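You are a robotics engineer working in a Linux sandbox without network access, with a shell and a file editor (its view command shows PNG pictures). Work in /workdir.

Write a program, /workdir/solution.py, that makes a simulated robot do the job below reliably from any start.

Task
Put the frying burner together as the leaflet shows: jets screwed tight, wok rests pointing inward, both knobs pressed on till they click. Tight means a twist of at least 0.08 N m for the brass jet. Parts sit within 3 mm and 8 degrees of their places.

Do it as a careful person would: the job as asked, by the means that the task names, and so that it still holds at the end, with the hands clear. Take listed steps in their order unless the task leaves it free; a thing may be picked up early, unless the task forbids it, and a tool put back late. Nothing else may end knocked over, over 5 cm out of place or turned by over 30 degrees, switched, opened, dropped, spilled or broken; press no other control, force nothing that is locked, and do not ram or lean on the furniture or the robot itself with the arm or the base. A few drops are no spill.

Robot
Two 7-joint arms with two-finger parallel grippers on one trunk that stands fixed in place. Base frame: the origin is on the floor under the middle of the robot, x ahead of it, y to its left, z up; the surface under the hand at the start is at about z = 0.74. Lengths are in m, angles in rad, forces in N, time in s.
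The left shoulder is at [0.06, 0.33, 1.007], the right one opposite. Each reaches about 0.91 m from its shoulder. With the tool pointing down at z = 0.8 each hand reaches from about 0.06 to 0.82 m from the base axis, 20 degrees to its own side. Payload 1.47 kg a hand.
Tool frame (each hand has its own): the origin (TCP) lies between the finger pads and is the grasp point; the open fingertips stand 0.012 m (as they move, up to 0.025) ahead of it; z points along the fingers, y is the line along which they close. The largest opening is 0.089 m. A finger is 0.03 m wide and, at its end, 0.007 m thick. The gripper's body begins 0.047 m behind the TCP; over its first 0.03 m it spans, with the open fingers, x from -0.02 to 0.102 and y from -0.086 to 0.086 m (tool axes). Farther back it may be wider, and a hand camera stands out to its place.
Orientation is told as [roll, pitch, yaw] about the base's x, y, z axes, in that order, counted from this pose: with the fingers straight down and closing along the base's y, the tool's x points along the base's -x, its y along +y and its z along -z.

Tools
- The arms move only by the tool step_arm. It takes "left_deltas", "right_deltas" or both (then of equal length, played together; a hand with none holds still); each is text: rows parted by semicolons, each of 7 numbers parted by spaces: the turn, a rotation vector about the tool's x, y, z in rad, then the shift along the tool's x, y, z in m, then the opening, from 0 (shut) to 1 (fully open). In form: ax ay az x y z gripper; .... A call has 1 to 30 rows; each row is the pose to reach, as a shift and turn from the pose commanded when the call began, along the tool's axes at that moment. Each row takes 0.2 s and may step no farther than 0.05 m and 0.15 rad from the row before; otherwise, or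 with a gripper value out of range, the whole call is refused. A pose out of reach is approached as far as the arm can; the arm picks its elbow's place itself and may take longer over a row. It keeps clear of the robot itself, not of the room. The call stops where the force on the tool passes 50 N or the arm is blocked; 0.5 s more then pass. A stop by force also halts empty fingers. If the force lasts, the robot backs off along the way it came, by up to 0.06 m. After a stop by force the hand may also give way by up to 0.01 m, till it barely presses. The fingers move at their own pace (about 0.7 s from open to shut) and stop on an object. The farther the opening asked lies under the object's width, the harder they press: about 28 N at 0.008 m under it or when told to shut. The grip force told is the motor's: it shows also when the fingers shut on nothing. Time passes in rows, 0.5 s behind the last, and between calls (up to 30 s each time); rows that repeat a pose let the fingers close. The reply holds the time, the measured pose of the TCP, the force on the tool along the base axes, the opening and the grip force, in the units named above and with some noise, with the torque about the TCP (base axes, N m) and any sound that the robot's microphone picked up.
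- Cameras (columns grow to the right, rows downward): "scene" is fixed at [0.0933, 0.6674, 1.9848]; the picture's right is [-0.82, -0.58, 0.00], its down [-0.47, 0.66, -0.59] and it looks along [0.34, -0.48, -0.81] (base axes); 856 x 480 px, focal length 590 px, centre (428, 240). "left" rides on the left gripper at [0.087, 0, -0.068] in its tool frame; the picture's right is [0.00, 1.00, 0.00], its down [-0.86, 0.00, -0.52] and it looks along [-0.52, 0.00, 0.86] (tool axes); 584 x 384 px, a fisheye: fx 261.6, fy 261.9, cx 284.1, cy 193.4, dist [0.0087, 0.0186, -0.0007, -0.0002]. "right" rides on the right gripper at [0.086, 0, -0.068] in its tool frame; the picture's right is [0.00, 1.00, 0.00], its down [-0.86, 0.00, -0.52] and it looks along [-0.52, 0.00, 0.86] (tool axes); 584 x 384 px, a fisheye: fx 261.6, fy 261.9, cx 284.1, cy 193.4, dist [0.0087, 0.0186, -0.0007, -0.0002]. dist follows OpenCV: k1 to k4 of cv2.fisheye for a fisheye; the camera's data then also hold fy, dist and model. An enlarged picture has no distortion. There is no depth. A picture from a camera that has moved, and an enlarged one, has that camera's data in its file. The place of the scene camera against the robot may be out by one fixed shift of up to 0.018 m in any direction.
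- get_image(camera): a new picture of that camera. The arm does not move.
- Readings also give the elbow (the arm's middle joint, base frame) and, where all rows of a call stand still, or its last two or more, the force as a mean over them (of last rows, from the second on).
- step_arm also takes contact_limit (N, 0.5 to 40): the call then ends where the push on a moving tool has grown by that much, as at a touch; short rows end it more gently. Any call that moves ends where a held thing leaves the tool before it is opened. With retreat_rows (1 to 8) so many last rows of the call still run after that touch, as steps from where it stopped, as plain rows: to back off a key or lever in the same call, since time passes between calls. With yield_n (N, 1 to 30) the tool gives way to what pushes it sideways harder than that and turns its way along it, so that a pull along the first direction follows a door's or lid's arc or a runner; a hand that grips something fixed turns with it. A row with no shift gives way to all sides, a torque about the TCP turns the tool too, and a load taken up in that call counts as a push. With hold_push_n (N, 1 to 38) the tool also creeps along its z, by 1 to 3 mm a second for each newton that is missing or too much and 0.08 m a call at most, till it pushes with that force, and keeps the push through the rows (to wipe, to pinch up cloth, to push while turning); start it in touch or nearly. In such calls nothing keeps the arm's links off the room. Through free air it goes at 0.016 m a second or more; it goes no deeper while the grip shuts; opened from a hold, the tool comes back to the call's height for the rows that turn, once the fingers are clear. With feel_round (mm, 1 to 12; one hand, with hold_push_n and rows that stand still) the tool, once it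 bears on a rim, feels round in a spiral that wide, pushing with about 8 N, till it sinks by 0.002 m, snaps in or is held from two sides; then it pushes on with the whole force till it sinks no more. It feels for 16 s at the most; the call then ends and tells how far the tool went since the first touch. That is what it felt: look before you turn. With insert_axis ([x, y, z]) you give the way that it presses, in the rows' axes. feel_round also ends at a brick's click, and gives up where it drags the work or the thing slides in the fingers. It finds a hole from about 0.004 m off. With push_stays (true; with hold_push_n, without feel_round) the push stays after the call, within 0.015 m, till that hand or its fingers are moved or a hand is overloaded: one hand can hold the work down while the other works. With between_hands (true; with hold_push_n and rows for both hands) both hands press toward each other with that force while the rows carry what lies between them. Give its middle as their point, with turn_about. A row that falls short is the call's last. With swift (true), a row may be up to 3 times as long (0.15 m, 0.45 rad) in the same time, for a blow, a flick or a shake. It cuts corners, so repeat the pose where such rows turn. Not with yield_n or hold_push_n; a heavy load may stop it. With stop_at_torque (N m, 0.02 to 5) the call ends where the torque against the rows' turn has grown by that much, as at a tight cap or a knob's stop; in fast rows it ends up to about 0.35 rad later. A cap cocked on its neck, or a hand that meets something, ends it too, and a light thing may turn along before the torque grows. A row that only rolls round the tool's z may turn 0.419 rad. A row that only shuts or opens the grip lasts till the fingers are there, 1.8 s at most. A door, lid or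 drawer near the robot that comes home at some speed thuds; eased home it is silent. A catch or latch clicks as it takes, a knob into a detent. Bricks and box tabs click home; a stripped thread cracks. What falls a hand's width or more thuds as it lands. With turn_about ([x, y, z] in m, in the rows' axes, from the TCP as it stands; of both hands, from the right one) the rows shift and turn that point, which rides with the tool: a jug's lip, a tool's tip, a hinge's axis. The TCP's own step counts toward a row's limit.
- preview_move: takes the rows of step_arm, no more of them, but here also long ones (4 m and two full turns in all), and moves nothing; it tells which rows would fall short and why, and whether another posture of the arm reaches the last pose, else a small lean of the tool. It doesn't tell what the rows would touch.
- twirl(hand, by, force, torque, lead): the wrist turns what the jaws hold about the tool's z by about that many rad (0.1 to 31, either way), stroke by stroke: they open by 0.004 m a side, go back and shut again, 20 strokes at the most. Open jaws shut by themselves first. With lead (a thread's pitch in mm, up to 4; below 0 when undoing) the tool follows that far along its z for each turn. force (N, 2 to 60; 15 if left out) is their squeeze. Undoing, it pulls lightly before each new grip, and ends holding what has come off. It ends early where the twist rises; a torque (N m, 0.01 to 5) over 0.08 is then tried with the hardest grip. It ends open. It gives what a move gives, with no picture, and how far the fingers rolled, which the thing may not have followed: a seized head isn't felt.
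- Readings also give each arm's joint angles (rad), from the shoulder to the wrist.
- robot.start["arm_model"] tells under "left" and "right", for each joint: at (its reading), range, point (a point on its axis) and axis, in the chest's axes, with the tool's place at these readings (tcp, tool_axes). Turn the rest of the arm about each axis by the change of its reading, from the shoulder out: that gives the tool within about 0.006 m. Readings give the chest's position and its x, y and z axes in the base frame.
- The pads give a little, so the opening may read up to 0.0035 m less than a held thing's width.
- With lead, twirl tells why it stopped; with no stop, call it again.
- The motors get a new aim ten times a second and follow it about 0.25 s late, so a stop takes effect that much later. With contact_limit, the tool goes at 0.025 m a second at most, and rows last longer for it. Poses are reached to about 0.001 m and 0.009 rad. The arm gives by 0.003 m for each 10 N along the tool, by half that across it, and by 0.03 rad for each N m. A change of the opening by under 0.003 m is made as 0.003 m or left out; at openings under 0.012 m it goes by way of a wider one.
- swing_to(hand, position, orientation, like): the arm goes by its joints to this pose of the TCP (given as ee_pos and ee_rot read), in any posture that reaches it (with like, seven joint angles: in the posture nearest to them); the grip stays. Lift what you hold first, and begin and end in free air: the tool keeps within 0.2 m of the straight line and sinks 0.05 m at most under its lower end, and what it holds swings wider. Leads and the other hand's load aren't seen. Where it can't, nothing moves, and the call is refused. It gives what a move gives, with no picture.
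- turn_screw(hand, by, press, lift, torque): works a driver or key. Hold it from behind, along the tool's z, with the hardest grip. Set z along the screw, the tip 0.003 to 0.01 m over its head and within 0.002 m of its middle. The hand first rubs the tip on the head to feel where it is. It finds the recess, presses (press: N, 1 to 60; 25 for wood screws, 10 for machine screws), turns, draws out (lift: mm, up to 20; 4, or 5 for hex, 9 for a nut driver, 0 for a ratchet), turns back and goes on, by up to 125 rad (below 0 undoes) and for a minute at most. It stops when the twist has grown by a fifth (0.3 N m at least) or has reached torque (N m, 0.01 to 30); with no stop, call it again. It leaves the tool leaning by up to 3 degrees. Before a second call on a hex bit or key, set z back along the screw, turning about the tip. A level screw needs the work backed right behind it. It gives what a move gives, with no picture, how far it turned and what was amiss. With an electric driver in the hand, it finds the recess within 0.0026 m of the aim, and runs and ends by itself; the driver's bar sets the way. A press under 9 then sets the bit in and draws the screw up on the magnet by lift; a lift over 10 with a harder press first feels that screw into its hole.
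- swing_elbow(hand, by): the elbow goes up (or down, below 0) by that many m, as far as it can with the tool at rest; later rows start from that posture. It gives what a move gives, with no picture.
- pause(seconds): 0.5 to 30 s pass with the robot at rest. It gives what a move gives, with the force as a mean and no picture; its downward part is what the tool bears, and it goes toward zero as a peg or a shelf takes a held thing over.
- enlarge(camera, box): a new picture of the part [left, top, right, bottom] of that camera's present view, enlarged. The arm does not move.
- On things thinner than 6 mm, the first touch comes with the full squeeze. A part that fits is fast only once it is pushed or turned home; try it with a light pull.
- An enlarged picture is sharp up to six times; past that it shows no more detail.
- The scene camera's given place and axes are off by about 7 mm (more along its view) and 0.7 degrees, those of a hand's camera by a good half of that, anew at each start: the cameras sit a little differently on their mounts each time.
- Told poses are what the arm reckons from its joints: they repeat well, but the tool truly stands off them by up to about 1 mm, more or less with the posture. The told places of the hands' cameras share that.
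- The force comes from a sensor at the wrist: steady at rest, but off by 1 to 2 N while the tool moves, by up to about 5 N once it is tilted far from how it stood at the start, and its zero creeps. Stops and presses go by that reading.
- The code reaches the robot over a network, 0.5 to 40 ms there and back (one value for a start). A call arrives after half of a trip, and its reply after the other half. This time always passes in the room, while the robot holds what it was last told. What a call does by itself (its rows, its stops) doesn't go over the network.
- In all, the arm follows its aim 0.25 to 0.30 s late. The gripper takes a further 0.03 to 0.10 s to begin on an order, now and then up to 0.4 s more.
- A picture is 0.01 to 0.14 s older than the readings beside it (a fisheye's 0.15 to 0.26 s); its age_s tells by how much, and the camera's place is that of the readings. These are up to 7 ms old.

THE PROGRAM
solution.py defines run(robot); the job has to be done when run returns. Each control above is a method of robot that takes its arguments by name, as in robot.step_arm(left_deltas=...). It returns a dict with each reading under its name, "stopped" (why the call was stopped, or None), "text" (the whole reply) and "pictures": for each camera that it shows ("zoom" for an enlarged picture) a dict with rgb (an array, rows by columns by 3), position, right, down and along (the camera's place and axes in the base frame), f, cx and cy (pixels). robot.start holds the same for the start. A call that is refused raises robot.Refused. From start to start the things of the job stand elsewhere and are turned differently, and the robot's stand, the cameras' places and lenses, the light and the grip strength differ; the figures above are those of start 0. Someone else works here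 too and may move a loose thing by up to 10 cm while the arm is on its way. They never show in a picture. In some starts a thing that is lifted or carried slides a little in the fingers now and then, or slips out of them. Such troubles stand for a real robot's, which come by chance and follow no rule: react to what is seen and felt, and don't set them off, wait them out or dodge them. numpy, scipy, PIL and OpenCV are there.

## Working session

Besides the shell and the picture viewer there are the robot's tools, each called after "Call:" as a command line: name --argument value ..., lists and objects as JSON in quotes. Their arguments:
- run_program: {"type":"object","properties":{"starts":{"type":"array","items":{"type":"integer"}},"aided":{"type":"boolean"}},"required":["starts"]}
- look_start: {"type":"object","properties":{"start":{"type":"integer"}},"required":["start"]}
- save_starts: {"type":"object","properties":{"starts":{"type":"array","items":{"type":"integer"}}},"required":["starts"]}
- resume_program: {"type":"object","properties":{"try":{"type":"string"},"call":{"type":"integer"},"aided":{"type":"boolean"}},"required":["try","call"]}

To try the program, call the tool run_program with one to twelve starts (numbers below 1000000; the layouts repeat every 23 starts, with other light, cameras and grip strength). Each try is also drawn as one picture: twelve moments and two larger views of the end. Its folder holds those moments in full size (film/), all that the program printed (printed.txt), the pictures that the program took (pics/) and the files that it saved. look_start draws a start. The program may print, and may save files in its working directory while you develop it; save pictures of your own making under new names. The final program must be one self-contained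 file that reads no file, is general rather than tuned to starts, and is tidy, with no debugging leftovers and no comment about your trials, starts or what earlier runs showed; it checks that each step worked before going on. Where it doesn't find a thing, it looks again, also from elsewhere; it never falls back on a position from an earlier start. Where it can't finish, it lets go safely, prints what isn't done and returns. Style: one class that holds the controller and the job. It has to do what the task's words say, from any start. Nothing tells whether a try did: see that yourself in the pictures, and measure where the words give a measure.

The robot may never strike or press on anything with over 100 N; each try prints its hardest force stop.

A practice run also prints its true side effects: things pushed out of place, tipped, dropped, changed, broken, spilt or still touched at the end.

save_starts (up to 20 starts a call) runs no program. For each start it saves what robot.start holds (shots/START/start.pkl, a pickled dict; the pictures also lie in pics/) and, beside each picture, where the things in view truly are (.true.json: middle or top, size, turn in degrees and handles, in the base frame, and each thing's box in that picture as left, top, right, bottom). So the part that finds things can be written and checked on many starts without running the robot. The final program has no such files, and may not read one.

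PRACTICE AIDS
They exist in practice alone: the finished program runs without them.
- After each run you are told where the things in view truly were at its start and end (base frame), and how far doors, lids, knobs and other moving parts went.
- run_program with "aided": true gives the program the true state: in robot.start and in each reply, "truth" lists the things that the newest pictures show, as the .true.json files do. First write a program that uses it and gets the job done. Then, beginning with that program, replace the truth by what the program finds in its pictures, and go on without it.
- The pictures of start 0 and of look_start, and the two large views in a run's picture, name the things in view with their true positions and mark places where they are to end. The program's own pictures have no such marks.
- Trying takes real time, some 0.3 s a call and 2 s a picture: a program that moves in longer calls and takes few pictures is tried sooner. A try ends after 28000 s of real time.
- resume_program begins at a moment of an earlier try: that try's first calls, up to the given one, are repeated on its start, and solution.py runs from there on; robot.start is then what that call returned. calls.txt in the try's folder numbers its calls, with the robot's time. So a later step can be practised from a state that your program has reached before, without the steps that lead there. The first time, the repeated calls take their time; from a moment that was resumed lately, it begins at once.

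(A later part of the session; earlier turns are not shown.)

```bash
cd /workdir; ls dev dev/src runs; wc -l dev/src/*.py; cat dev/build.sh
```

```text
dev:
base.py
base0.pkl
base1.pkl
build.sh
cal0.pkl
cal1.pkl
cal10.pkl
cal11.pkl
cal2.pkl
cal3.pkl
cal4.pkl
cal5.pkl
cal6.pkl
cal7.pkl
cal8.pkl
cal9.pkl
core.py
exp1.py
exp2.py
exp_survey.py
fitbase.py
fitbase2.py
fitparts.py
lg.sh
mont.py
off.py
pfit.py
pr.sh
replay.py
show_find.sh
src
src_bak_2100
src_bak_2300
t_cal.py
t_cal2.py
t_cue.py
t_find.py
t_foot.py
t_gauge.py
t_gauge_data.py
t_lay.py
t_leaf.py
t_ly.py
t_obj.py
t_ov.py
t_plan.py
t_prof.py
t_rel.py
t_rel2.py
t_right.py
t_stroke.py
t_stroke2.py
t_tumble.py
t_turn.py
things0.pkl
things1.pkl
things10.pkl
things11.pkl
things2.pkl
things3.pkl
things4.pkl
things5.pkl
things6.pkl
things7.pkl
things8.pkl
things9.pkl
util.py

dev/src:
00_head.py
10_geom.py
20_move.py
30_cam.py
40_fit.py
50_find.py
60_plan.py
65_survey.py
70_handle.py
75_fasten.py
80_job.py
90_dev.py
95_dev.py
99_run.py

runs:
002_start0
003_start0
004_start0
005_start0
006_start0
007_start0
008_start0
009_start2
009_start7
010_start0
010_start1
010_start10
010_start11
010_start3
010_start4
010_start5
010_start6
010_start8
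010_start9
011_start4
012_start4
013_start4
014_start4
015_start0
015_start1
015_start10
015_start11
015_start2
015_start3
015_start4
015_start5
015_start6
015_start7
015_start8
015_start9
016_start0
016_start1
016_start10
016_start11
016_start2
016_start3
016_start4
016_start5
016_start6
016_start7
016_start8
016_start9
017_start0
017_start1
017_start10
017_start2
017_start3
017_start4
017_start5
017_start7
017_start8
018_start23
018_start24
018_start25
018_start26
018_start27
018_start28
018_start29
018_start30
018_start31
018_start32
018_start33
018_start34
019_start46
019_start47
019_start48
019_start49
019_start50
019_start51
019_start52
019_start53
019_start54
019_start55
019_start56
019_start57
020_start0
020_start1
020_start2
020_start3
020_start4
020_start5
020_start6
020_start7
020_start8
020_start9
   118 dev/src/00_head.py
   148 dev/src/10_geom.py
   196 dev/src/20_move.py
    53 dev/src/30_cam.py
   152 dev/src/40_fit.py
   154 dev/src/50_find.py
   268 dev/src/60_plan.py
   149 dev/src/65_survey.py
   185 dev/src/70_handle.py
   146 dev/src/75_fasten.py
   149 dev/src/80_job.py
    71 dev/src/90_dev.py
     4 dev/src/95_dev.py
     7 dev/src/99_run.py
  1800 total
#!/bin/bash
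# usage: dev/build.sh [final | experiment.py]  -> solution.py ; always refreshes dev/core.py
cd /workdir; cat dev/src/*.py > dev/core.py; cp dev/core.py solution.py
if [ "$1" = final ]; then cat $(ls dev/src/*.py | grep -v "9._dev") | grep -v '# DEV$' > solution.py
elif [ -n "$1" ]; then cat "$@" >> solution.py; fi
python3 -m py_compile solution.py && wc -l solution.py
```

```bash
cd /workdir; cat dev/src/00_head.py dev/src/10_geom.py
```

```text
"""Assembles the frying burner as its leaflet shows.

The hand cameras are calibrated on the burner base, the loose parts are found in a survey of the
table, and each part is then measured from close by, gripped, measured again in the fingers, fitted
under force control and checked in a picture.  Poses are 4 x 4 matrices; shapes are given in mm.
"""
from contextlib import suppress
from itertools import product
from types import SimpleNamespace as Record

import cv2
import numpy as np
from scipy.spatial import ConvexHull
from scipy.spatial.transform import Rotation

MM = 0.001
HANDS = ('left', 'right')
SIDE = {'left': 1, 'right': -1}
TOOL_DOWN = np.diag([-1.0, 1.0, -1.0, 1.0])
FULL_OPENING = 0.0887
WRIST_BEHIND, WRIST_ASIDE, WRIST_REACH = 0.247, 0.076, 0.640
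UPPER_ARM, FOREARM, FOREARM_CRANK = 0.301, 0.351, 0.218
LOFTY = 0.30      # height over the table at which an arm may swing freely
WORK_AREA = ((-0.43, 0.33), (-0.58, 0.58))      # about the middle of the burner base
MAP_ORIGIN, MAP_SIZE = np.array([0, -0.85]), (1300, 1700)      # of the height maps
DECK, DISC = 0.050, 0.127      # height and radius of the burner base
STUD_CIRCLE = 0.040
SOCKET_CIRCLE = 0.100
STEMS = {'red knob': (-0.148, 0.027), 'black knob': (-0.148, -0.027)}
CERTAIN, SURE, LIKELY = 0.55, 0.45, 0.25      # agreement between a shape's edges and the pictures
HOVER = 0.035      # height from which a part or a seat is looked at
PITCH, THREAD = 0.0011, 19.0      # of the jets' thread, and its length in rad
STROKE_STEP = 0.12
SNUG = 0.07      # twist (N m) that ends the quick strokes
LAST_STROKE = 1.1      # the longest turn in small steps that follows them
TWISTS = (0.15, 0.125, 0.105)      # that the last stroke has to show, try by try; the task asks for 0.08
SQUARE = 0.04      # turn of the head on its post that is left as it is
BETWEEN_JETS = 0.09      # turn round the head that shut fingers make between two jets before they push one
SLIDE = 0.012      # how far a part may have slid in the fingers
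SEATED = 0.0045      # a part that stays higher than this is on the rim of its seat
ROUNDS = 16      # moves, searches and setbacks allowed for one part
UPRIGHT = 0.98      # cosine of the greatest tilt of a part that stands on its foot
TIPPED = 0.33      # tilt from which a round part drops back onto its foot
VERBOSE = False  # DEV

# How many there are of each thing, its order of symmetry, the cue that gives it away from above,
# and the radii (mm) between which that cue shows.
THINGS = {
    'rack': (1, 2, 'cream', 0, 50),
    'head': (1, 6, 'brass', 34, 46),
    'shield': (1, 24, 'any', 64, 78),
    'seal': (1, 24, 'red', 14, 25),
    'red knob': (1, 24, 'red', 0, 14),
    'rest': (4, 1, 'dark', 0, 12),
    'black knob': (1, 24, 'dark', 0, 14),
    'jet': (6, 24, 'brass', 0, 7),
    'spreader': (1, 24, 'any', 0, 20),
}

# Ways to grip: the point between the pads (mm), the turns of the fingers round the part and their
# roll (degrees), the width and how far the fingertips reach past the point (mm), and a handicap.
# Grips with a handicap of MAKESHIFT serve only to get a part out of a tight spot.
MAKESHIFT = 3.0
KNOB_GRIPS = [((0, 0, 26), (0,), 0, 34, (6, 9), 0), ((0, 0, 7), (0,), 0, 24, (3,), MAKESHIFT)]
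GRIPS = {
    'seal': [((0, 0, 4.5), (0,), 0, 50, (2.8,), 0)],
    'head': [((0, 0, 28), range(0, 60, 15), 0, 32, (9, 5), 0), ((40, 0, 21.5), range(0, 360, 30), 0, 8, (4.5,), MAKESHIFT)],
    'jet': [((0, 0, 21.5), (0,), 0, 16, (5, 4, 8), 0), ((0, 0, 9), (0,), 0, 19, (5,), MAKESHIFT),
            ((0, 0, 15.5), (0,), 90, 31, (6,), MAKESHIFT)],
    'spreader': [((0, 0, 23.5), (0,), 0, 50, (7, 4), 0), ((0, 0, 6), (0,), 0, 26, (2,), MAKESHIFT)],
    'shield': [((0, 71, 33), (0, 180), 0, 4.4, (11, 7), 0)],
    'rest': [((0, 0, 60), (0, 180), 0, 11.8, (14, 7), 0), ((12.9, 0, 51), (90, 270), 0, 53.7, (6, 4), 0.6),
             ((0, 0, 58), (35, 145, 215, 325), 0, 36, (10,), MAKESHIFT), ((20, 0, 54), (0, 180), 0, 11.8, (6,), MAKESHIFT),
             ((0, 0, 8), (0, 180), 0, 21.8, (5,), MAKESHIFT)],
    'red knob': KNOB_GRIPS,
    'black knob': KNOB_GRIPS,
}
# Holds for turning a jet: the height of the fingertips over its foot, the fingers' opening as they let
# go, and the opening for which there has to be room all the way round.
BY_BARREL = Record(height=0.017, opening=0.0205, room=0.017)
BY_HEXAGON = Record(height=0.009, opening=0.0235, room=0.0235)
GAPS = ((0.005, 0.0), (0.0028, 0.35))      # between a part and each open finger, and the cost
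LEANS = (0, 5, 10, 15, 20, 27, 35, 45, 55, 70, 90, 110, 135, 180)


class BurnerJob:
    """The controller of both arms, and the job that they do."""

    def __init__(self, robot):
        self.robot = robot
        self.now = dict(robot.start)
        self.shapes = self.make_shapes()
        chest = np.array(self.now['chest position'])
        self.shoulder = {h: chest + self.now['arm_model'][h]['point'][0] for h in HANDS}
        self.offset = {h: np.zeros(3) for h in HANDS}
        self.aim = {h: self.tool(h) for h in HANDS}
        self.opening = {h: self.now[h + '_width'] for h in HANDS}
        self.mount_error = {h: np.eye(4) for h in HANDS}
        self.lens, self.mount, self.views = {}, {}, []
        for hand in HANDS:
            data = (robot.start['pictures'] if hand in robot.start['pictures']
                    else robot.get_image(camera=hand)['pictures'])[hand]
            self.mount[hand] = np.linalg.inv(self.tool(hand)) @ self.told_camera(data)
            self.lens[hand] = self.picture(hand, data)
            self.views.append(self.lens[hand])
        self.table = 0.74
        self.base = None
        self.fixtures = []      # the burner base and the leaflet
        self.seats = self.leaflet_steps()
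        self.things = []        # loose parts, fitted parts and the jet rack
        self.active = None      # the hand that is out over the table
        self.held = None        # the part in the fingers
        self.in_hand = None     # its pose in the tool frame
        self.held_width = 0.0
        self.lost = None        # where a part went missing
        self.attempt = []       # the hand and the poses of the move under way
        self.shunned = []       # those of the moves that have failed
        self.memo = {}          # hulls and grips, once worked out

    # ------------------------------------------------------------------ poses and shapes

    @staticmethod
    def frame(place=(0, 0, 0), yaw=0.0, pitch=0.0, roll=0.0):
        pose = np.eye(4)
        pose[:3, :3] = Rotation.from_euler('xyz', [roll, pitch, yaw]).as_matrix()
        pose[:3, 3] = place
        return pose

    @staticmethod
    def nudge(change):
        """The pose made of a shift (first three numbers) and a rotation vector."""
        pose = np.eye(4)
        pose[:3, :3] = cv2.Rodrigues(np.asarray(change[3:6], float))[0]
        pose[:3, 3] = change[:3]
        return pose

    @staticmethod
    def difference(start, end):
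        """Shift and rotation vector that lead from one pose to another, in the first one's axes."""
        step = np.linalg.inv(start) @ end
        return np.r_[step[:3, 3], Rotation.from_matrix(step[:3, :3]).as_rotvec()]

    @staticmethod
    def apply(pose, points):
        return np.asarray(points) @ pose[:3, :3].T + pose[:3, 3]

    @staticmethod
    def shifted(pose, x=0.0, y=0.0, z=0.0):
        pose = pose.copy()
        pose[..., :3, 3] += (x, y, z)
        return pose

    @staticmethod
    def wrap(angle, period=2 * np.pi):
        return (angle + period / 2) % period - period / 2

    @staticmethod
    def yaw_of(pose):
        return np.arctan2(-pose[..., 0, 1], pose[..., 1, 1])

    @staticmethod
    def lathe(profile, sides=32, at=(0, 0)):
        turn = np.arange(sides) * 2 * np.pi / sides
        return np.array([(at[0] + r * np.cos(a), at[1] + r * np.sin(a), z) for r, z in profile for a in turn])

    @staticmethod
    def tube(inner, outer, low, high, sides):
        return [np.array([(r * np.cos(a), r * np.sin(a), z) for r in (inner, outer) for z in (low, high)
                          for a in np.array([i, i + 1]) * 2 * np.pi / sides]) for i in range(sides)]

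    @staticmethod
    def block(xs, ys, zs):
        return np.array(list(product(xs, ys, zs)), float)

    @staticmethod
    def slab(outline, half):
        """An outline in x and z, drawn out along y."""
        return np.array([(x, y, z) for x, z in outline for y in (-half, half)], float)

    @staticmethod
    def shape(solids, spacing=None):
        """A union of convex solids; with a spacing also points along its edges, each with the
        edge's direction and the normals of the two faces that meet there."""
        solids = [np.asarray(s, float) * MM for s in solids]
        hulls = [ConvexHull(s) for s in solids]
        planes = [np.unique(h.equations.round(7), axis=0) for h in hulls]
        middles = np.array([s.mean(0) for s in solids])
        radii = np.array([np.linalg.norm(s - m, axis=1).max() for s, m in zip(solids, middles)])
        shape = Record(solids=solids, planes=planes, middles=middles, radii=radii, corners=np.vstack(solids))
        shape.centre = np.average(middles, axis=0, weights=[h.volume for h in hulls])
        if spacing:
            rows = []
            for k, (solid, hull) in enumerate(zip(solids, hulls)):
                normals = hull.equations[:, :3]
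                for i, side in product(range(len(normals)), range(3)):
                    j = hull.neighbors[i, side]
                    if j > i and normals[i] @ normals[j] < 0.9999:
                        a, b = solid[np.delete(hull.simplices[i], side)]
                        length = np.linalg.norm(b - a)
                        count = max(1, round(length / (spacing * MM)))
                        rows += [[k, *(a + t * (b - a)), *((b - a) / length), *normals[i], *normals[j]]
                                 for t in (np.arange(count) + 0.5) / count]
            rows = np.array(rows)
            for k, p in enumerate(planes):
                rows = rows[(rows[:, 0] == k) | ((rows[:, 1:4] @ p[:, :3].T + p[:, 3]).max(1) > 1e-5)]
            shape.points, shape.tangents, shape.face_a, shape.face_b = np.split(rows[:, 1:], 4, axis=1)
        return shape

    def make_shapes(self):
        lathe, tube, block, slab, corner = self.lathe, self.tube, self.block, self.slab, 1 / np.cos(np.pi / 6)
        base = [lathe([(126.8, 40), (126.8, 49), (125.8, 50)], 96), *tube(61.9, 66.5, 49, 56, 48),
                lathe([(12 * corner, 49), (12 * corner, 69.3), (10.7 * corner, 71.5)], 6),
                block((-181.2, -130), (-51, 51), (0, 36))]
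        base += [lathe([(3.9, 35), (3.9, 52.6), (2.8, 54)], 24, np.array(at) / MM) for at in STEMS.values()]
        feet = [block((-168, -144), (-80, -50), (0, 24)), block((-181, -130), (-51, 51), (0, 36))]
        for quarter in range(4):
            turn = self.frame(yaw=np.pi / 4 + quarter * np.pi / 2)
            feet += [self.apply(turn, solid) for solid in (block((100, 143), (-13.5, 13.5), (0, 6.5)),
                                                           block((126, 139), (-6.5, 6.5), (0, 11)),
                                                           block((100, 120), (-10, 10), (0, 45)))]
            for sign, (half, span, axes) in product((1, -1), ((16.5, 11.5, [0, 1, 2]), (11.5, 20.7, [1, 0, 2]))):
                wall = [(half, 49), (half + 4.2, 49), (half + 4.2, 62), (half + 1.5, 62), (half, 60.5)]
                wall = slab([(sign * x, z) for x, z in wall], span)[:, axes]
                base.append(self.apply(turn, wall + (SOCKET_CIRCLE / MM, 0, 0)))
        stud = lathe([(4, -1), (4, 10.5), (3, 12)], 24)
        studs = [stud + at for at in lathe([(STUD_CIRCLE / MM, 14)], 6)]
        nozzle = [lathe([(8, 13), (8, 25.8), (6.2, 31)]), lathe([(3.6, 30), (3.6, 31.1)], 24)]
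        knob = self.shape([lathe([(12, 0), (12, 21)]), lathe([(17, 20), (17, 30.5), (15.6, 32)])], 1.5)
        return {
            'base': self.shape(base, 4),
            'plain base': self.shape([base[0], *base[49:53]], 4),
            'leaflet': self.shape([slab([(0, 0), (137, 259), (139, 258), (2, 0)], 211),
                                   block((2, 205), (-210, 210), (0, 1))], 10),
            'rack': self.shape([block((-73.7, 73.7), (-49, 49), (0, 7.5)),
                                *(lathe([(3, 7), (3, 17)], 4, at) for at in product((-50, 0, 50), (-25, 25)))], 3),
            'feet': self.shape(feet),
            'seal': self.shape(tube(14.5, 25, 0, 8, 48), 2),
            'head': self.shape([lathe([(54, 0), (54, 14)], 96), lathe([(16, 13), (16, 35), (15, 36)]),
                                lathe([(5, 35), (5, 50.5), (4, 52)], 24), *studs], 2),
            'stud': self.shape([stud], 1),
            'nozzle': self.shape(nozzle, 1),
            'jet': self.shape([lathe([(8.25 * corner, 0), (8.25 * corner, 14)], 6), *nozzle], 1),
            'spreader': self.shape([lathe([(13, 0), (13, 22)]),
                                    lathe([(25, 21), (25, 26), (24, 27), (15, 29.2), (4, 30.2)], 48)], 2),
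            'shield': self.shape(tube(69.9, 72.7, 0, 40, 96), 5),
            'rest': self.shape([block((-15.8, 15.8), (-10.9, 10.9), (0, 16.2)), block((-14, 12), (-5.9, 5.9), (15, 47)),
                                slab([(-14, 45.8), (39.7, 45.8), (39.7, 54.8), (-4.4, 81.6), (-14, 81.6)], 5.9)], 2),
            'red knob': knob,
            'black knob': knob,
        }

    @staticmethod
    def fingertip(width):
        """How far the fingertips stand ahead of the TCP at this opening."""
        return np.sqrt(0.055 ** 2 - (width / 2 - 0.009) ** 2) - 0.0297

    def hand_solids(self, width):
        """The fingers and the gripper's body, in mm and in the tool frame."""
        tip, pad = self.fingertip(width) / MM, width / 2 / MM
        solids = [self.block((-27, 27), (-55, 55), (-150, -45))]
        for mirror in ((1, 1, 1), (1, -1, 1)):
            link = [(pad + 1, tip - 44), (pad + 17, tip - 42), (pad + 52, tip - 64), (pad + 52, tip - 80), (25, -75)]
            solids += [self.block((-15, 15), (pad, pad + 7.2), (tip - 48, tip)) * mirror,
                       self.block((-9, 9), (pad + 7, pad + 13.7), (tip - 48, tip - 12)) * mirror,
                       self.slab(link, 16)[:, [1, 0, 2]] * mirror]
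        return solids
```

```bash
cd /workdir; cat dev/src/20_move.py dev/src/30_cam.py
```

```text
    # ------------------------------------------------------------------ moving the arms

    def call(self, control, **arguments):
        reply = getattr(self.robot, control)(**arguments)
        self.now.update(reply)
        if self.held:
            self.held.pose = self.tool(self.active) @ self.in_hand
        self.log_call(control, arguments, reply)  # DEV
        return reply

    def tool(self, hand):
        roll, pitch, yaw = self.now[hand + '_ee_rot']
        return self.frame(self.now[hand + '_ee_pos'] + self.offset[hand], yaw, pitch, roll) @ TOOL_DOWN

    def arm_state(self, hand, poses):
        """The arm at these tool poses, its elbow raised: the wrist's place, distance and heading from the
        shoulder, how plainly it is bent downward, and the last joint's turn from the middle of its range."""
        axis = poses[..., :3, 2]
        forearm = flange = poses[..., :3, 3] - WRIST_BEHIND * axis - self.shoulder[hand]
        for _ in range(3):
            aside = forearm - (forearm * axis).sum(-1, keepdims=True) * axis
            wrist = flange - WRIST_ASIDE * aside / (np.linalg.norm(aside, axis=-1, keepdims=True) + 1e-9)
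            stretch, heading = np.linalg.norm(wrist, axis=-1), np.arctan2(wrist[..., 1], wrist[..., 0])
            fold = np.arccos(np.clip((FOREARM ** 2 + stretch ** 2 - UPPER_ARM ** 2) / (2 * FOREARM * stretch), -1, 1))
            slope = np.arcsin(wrist[..., 2] / stretch) - fold - FOREARM_CRANK
            forearm = np.stack([np.cos(slope) * np.cos(heading), np.cos(slope) * np.sin(heading), np.sin(slope)], -1)
        outward = axis[..., 0] * np.cos(heading) + axis[..., 1] * np.sin(heading)
        return Record(wrist=wrist + self.shoulder[hand], stretch=stretch, heading=heading,
                      bend=np.sin(slope) * outward - np.cos(slope) * axis[..., 2],
                      turn=np.arctan2(*((aside * poses[..., :3, k]).sum(-1) for k in (1, 0))))

    def coordinates(self, hand, pose, present=False):
        """Place, yaw, pitch and roll of a tool pose; the yaw has no jump within the last joint's range."""
        roll, pitch, yaw = Rotation.from_matrix((pose @ TOOL_DOWN)[:3, :3]).as_euler('xyz')
        arm = self.arm_state(hand, pose)
        near = arm.heading + SIDE[hand] * np.pi + (SIDE[hand] * self.now[hand + '_joint angles'][6] if present else arm.turn)
        return np.r_[pose[:3, 3], near + self.wrap(yaw - near), pitch, roll]

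    def path(self, hand, goals, stride, swing):
        """Poses along straight lines through the goals; the wrist turns the way that its range allows."""
        here, poses = self.coordinates(hand, self.aim[hand], present=True), []
        for goal in goals:
            there = self.coordinates(hand, goal)
            if abs(self.wrap(there[3] - here[3])) < 0.1 and np.linalg.norm(there[:2] - here[:2]) < 0.03:
                there[3] = here[3] + self.wrap(there[3] - here[3])
            way = there - here
            count = int(max(np.linalg.norm(way[:3]) / stride, np.abs(way[3:]).sum() / swing)) + 1
            for t in np.arange(1, count + 1) / count:
                point = here + t * way
                poses.append(self.frame(point[:3], *point[3:]) @ TOOL_DOWN)
            here = there
        return poses

    def rows(self, hand, poses, widths):
        """Poses and openings in the form that step_arm takes, with no jump in the rotation vector."""
        rows, last = [], np.zeros(3)
        for pose, width in zip(poses, widths):
            step = self.difference(self.aim[hand], pose)
            other = step[3:] * (1 - 2 * np.pi / max(np.linalg.norm(step[3:]), 1e-9))
            last = min((step[3:], other), key=lambda turn: np.linalg.norm(turn - last))
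            rows.append(' '.join(f'{v:.5f}' for v in (*last, *step[:3], np.clip(width / FULL_OPENING, 0, 1))))
        return ';'.join(rows)

    def play(self, hand, poses, widths=None, **options):
        """Runs through the poses; tells whether that went to the end without a stop or a shortfall."""
        widths = [self.opening[hand]] * len(poses) if widths is None else widths
        while poses:
            turned = np.cumsum([np.linalg.norm(self.difference(a, b)[3:])
                                for a, b in zip([self.aim[hand]] + poses[:29], poses)])
            count = len(turned) if options.get('stop_at_torque') else int((turned < 4.4).sum())
            reply = self.call('step_arm', **{hand + '_deltas': self.rows(hand, poses[:count], widths)}, **options)
            self.opening[hand] = widths[count - 1]
            error = self.difference(poses[count - 1], self.tool(hand))
            if reply['stopped'] or 'hold_push_n' in options or np.linalg.norm(error[:3]) > 0.003:
                self.aim[hand] = self.tool(hand)
            else:
                self.aim[hand] = poses[count - 1] @ self.nudge(0.4 * error)
            if self.held and self.now[hand + '_width'] < 0.5 * self.held_width:
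                raise RuntimeError(f'the {self.held.kind} has slipped out of the fingers')
            if reply['stopped'] or np.linalg.norm(error[:3]) > 0.01 or np.linalg.norm(error[3:]) > 0.1:
                return False
            poses, widths = poses[count:], widths[count:]
        return True

    def move(self, hand, *goals, width=None, settle=0, stride=0.045, swing=0.14, **options):
        if width is not None:
            self.opening[hand] = min(width, FULL_OPENING)
        poses = self.path(hand, goals, stride, swing)
        return self.play(hand, poses + poses[-1:] * settle, **options)

    def set_fingers(self, hand, width):
        self.opening[hand] = min(width, FULL_OPENING)
        self.play(hand, [self.aim[hand]] * 2)
        return self.now[hand + '_width']

    def down_pose(self, place, yaw, lean=0.0):
        return self.frame(place, yaw, lean) @ TOOL_DOWN

    def reaches(self, hand, *goals):
        """Asks the robot whether the hand can go through these poses."""
        poses, stride = [self.aim[hand]] * 31, 0.1
        while len(poses) > 30:
            poses, stride = self.path(hand, goals, stride, 4 * stride), 1.3 * stride
        reply = self.robot.preview_move(**{hand + '_deltas': self.rows(hand, poses, [self.opening[hand]] * len(poses))})
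        self.log('preview', len(poses), reply['text']) if hand + ' hand would fall short' in reply else 0  # DEV
        return hand + ' hand would fall short' not in reply

    def raise_elbow(self, hand):
        """Keeps the elbow above the line to the wrist, where the joints have most room."""
        heading = self.arm_state(hand, self.tool(hand)).heading
        x, y, _ = self.now[hand + '_elbow'] - self.shoulder[hand]
        if abs(y * np.cos(heading) - x * np.sin(heading)) > 0.05:
            self.call('swing_elbow', hand=hand, by=0.3)
            self.aim[hand] = self.tool(hand)

    def contorted(self, hand):
        joints = self.now[hand + '_joint angles']
        return abs(joints[2]) > 1.5 or abs(joints[4]) > 2.2

    def swing(self, hand, goal):
        """Takes the hand high up and swings the arm by its joints into its usual posture, facing a goal."""
        way, rise = (self.aim[hand][:3, 3] - self.shoulder[hand])[:2], self.table + LOFTY - self.aim[hand][2, 3]
        if rise > 0.05:
            inward = way * min(0.55 / np.linalg.norm(way) - 1, 0)
            self.rise(hand, rise / 3)
            self.move(hand, self.shifted(self.aim[hand], *inward, self.table + LOFTY - self.aim[hand][2, 3]), stride=0.02)
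        arm = self.arm_state(hand, goal)
        heading, turn = float(np.clip(arm.heading, -0.9, 0.9)), float(np.clip(arm.turn, -2.7, 2.7))
        place = self.shoulder[hand][:2] + 0.38 * np.array([np.cos(heading), np.sin(heading)])
        if self.tool(hand)[2, 3] > self.table + LOFTY - 0.1:
            with suppress(self.robot.Refused):
                self.call('swing_to', hand=hand, position=[*place.tolist(), self.table + LOFTY],
                          orientation=[0, 0, self.wrap(heading + np.pi + turn)],
                          like=[-SIDE[hand] * heading, -0.4, 0, 2.2, 0, 1.3, SIDE[hand] * turn])
                self.log('swung', hand, np.array(self.now[hand + '_joint angles']))  # DEV
        self.aim[hand] = self.tool(hand)

    def arrived(self, hand, goal):
        error = self.difference(goal, self.tool(hand))
        self.log('travel error', error * 1000) if np.abs(error[:3]).max() > 0.004 else 0  # DEV
        return np.linalg.norm(error[:3]) < 0.006 and np.linalg.norm(error[3:]) < 0.04

    def pass_over(self, hand, goal, width):
        """Takes the hand and what it holds up and over all that is in the way, till it is above a pose."""
        start, relief = self.aim[hand], self.relief()
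        level = self.shifted(goal, z=start[2, 3] - goal[2, 3])
        points = np.vstack([np.vstack(self.hull(opening, 0.002)[2:])[::2] for opening in (self.opening[hand], width or 0.01)])
        if self.held:
            points = np.vstack([points, self.apply(self.in_hand, self.held.shape.points)])
        floor = self.table + (0.08 if np.linalg.norm(level[:3, 3] - start[:3, 3]) > 0.03 and not self.held else 0)
        points = self.spread(np.array(self.path(hand, [level], 0.008, 0.08)), points)
        height = start[2, 3] + self.sunk(np.maximum(relief.wide, floor), points).max() + 0.015
        up, over = (self.shifted(pose, z=max(height - pose[2, 3], 0)) for pose in (start, goal))
        pace = dict(stride=0.03, swing=0.12) if self.held else dict(stride=0.06, swing=0.28, swift=True)
        if up[2, 3] > start[2, 3] + 0.002 and not (self.move(hand, up, stride=0.02) and self.arrived(hand, up)):
            return False
        self.raise_elbow(hand)
        return self.move(hand, over, width=width, settle=1, **pace) and self.arrived(hand, over)

    def travel(self, hand, goal, width=None):
        """Takes the hand over the things on the table and down into a pose; tells whether it got there."""
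        sweep = self.arm_state(hand, goal).heading - self.arm_state(hand, self.aim[hand]).heading
        if self.contorted(hand) or abs(sweep) > 0.5 and self.aim[hand][2, 3] > self.table + LOFTY - 0.02:
            self.swing(hand, goal)
        if not self.pass_over(hand, goal, width) or self.contorted(hand):
            self.swing(hand, goal)
            if not self.pass_over(hand, goal, width):
                return False
        self.raise_elbow(hand)
        if self.aim[hand][2, 3] > goal[2, 3] + 0.002 and not self.move(hand, goal, stride=0.005, contact_limit=8):
            self.rise(hand)
        return self.arrived(hand, goal)

    def lower(self, hand, goal, beyond=0.0):
        """Goes gently into a pose, or on till something is touched; tells how far above it the hand stays."""
        self.move(hand, self.shifted(goal, z=-beyond), stride=0.004, contact_limit=5)
        return self.tool(hand)[2, 3] - goal[2, 3]

    def rise(self, hand, height=HOVER):
        self.move(hand, self.shifted(self.aim[hand], z=height), stride=0.01)

    def park(self, hand):
        """Takes a hand out of the way."""
        pose = self.down_pose((0.37, 0.54 * SIDE[hand], self.table + LOFTY), SIDE[hand] * 1.2)
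        if self.active:
            self.travel(hand, pose, FULL_OPENING)
        else:
            self.swing(hand, pose)

    def use(self, hand):
        """Makes room for this hand."""
        for other in HANDS:
            if self.active is None or self.active == other != hand:
                self.park(other)
        self.active = hand

    # ------------------------------------------------------------------ cameras

    @staticmethod
    def told_camera(data):
        pose = np.eye(4)
        axes = np.column_stack([data['right'], data['down'], data['along']])
        pose[:3, :3] = Rotation.from_matrix(axes).as_matrix()
        pose[:3, 3] = data['position']
        return pose

    def picture(self, hand, data):
        told = self.told_camera(data)
        return Record(hand=hand, told=told, tool=told @ np.linalg.inv(self.mount[hand]),
                      width=self.now[hand + '_width'], rgb=np.asarray(data['rgb']), cache={},
                      focal=np.array([data['f'], data.get('fy', data['f'])]),
                      centre=np.array([data['cx'], data['cy']]),
                      fisheye=np.array(data['dist']) if data.get('model') == 'fisheye' else None)

    def camera(self, view):
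        return self.shifted(view.told @ self.mount_error[view.hand], *self.offset[view.hand])

    def project(self, view, points, camera=None):
        points = np.asarray(points)
        inverse = np.linalg.inv(self.camera(view) if camera is None else camera).astype(points.dtype)
        x, y, z = (inverse[:3, :3] @ points.reshape(-1, 3).T + inverse[:3, 3:]).reshape(3, *points.shape[:-1])
        if view.fisheye is None:
            scale = 1 / np.maximum(z, 1e-4)
        else:
            radius = np.sqrt(x * x + y * y) + 1e-9
            angle = np.arctan2(radius, z)
            scale = angle * np.polyval(np.array([*view.fisheye[::-1], 1], points.dtype), angle * angle) / radius
        (fx, fy), (cx, cy) = view.focal.tolist(), view.centre.tolist()
        return np.stack([cx + fx * x * scale, cy + fy * y * scale], -1)

    def snap(self, hand):
        self.call('pause', seconds=0.5)
        return self.picture(hand, self.call('get_image', camera=hand)['pictures'][hand])

    def zoom(self, hand, points, border=12):
        """An enlarged picture of the part of the present view that holds these points."""
        lens = self.lens[hand]
        pixels = self.project(lens, points, self.tool(hand) @ self.mount[hand] @ self.mount_error[hand])
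        size = np.array(lens.rgb.shape[1::-1])
        low, high = np.clip(pixels.min(0), 0, size), np.clip(pixels.max(0), 0, size)
        half = int(np.clip((high - low).max() / 2 + border, 50, 150))
        middle = np.clip((low + high) / 2, half, size - half).astype(int)
        box = [int(v) for v in (*(middle - half), *(middle + half))]
        return self.picture(hand, self.call('enlarge', camera=hand, box=box)['pictures']['zoom'])

    def look(self, hand, points):
        """A wide picture, and an enlarged one of these points."""
        return [self.snap(hand), self.zoom(hand, points)]
```

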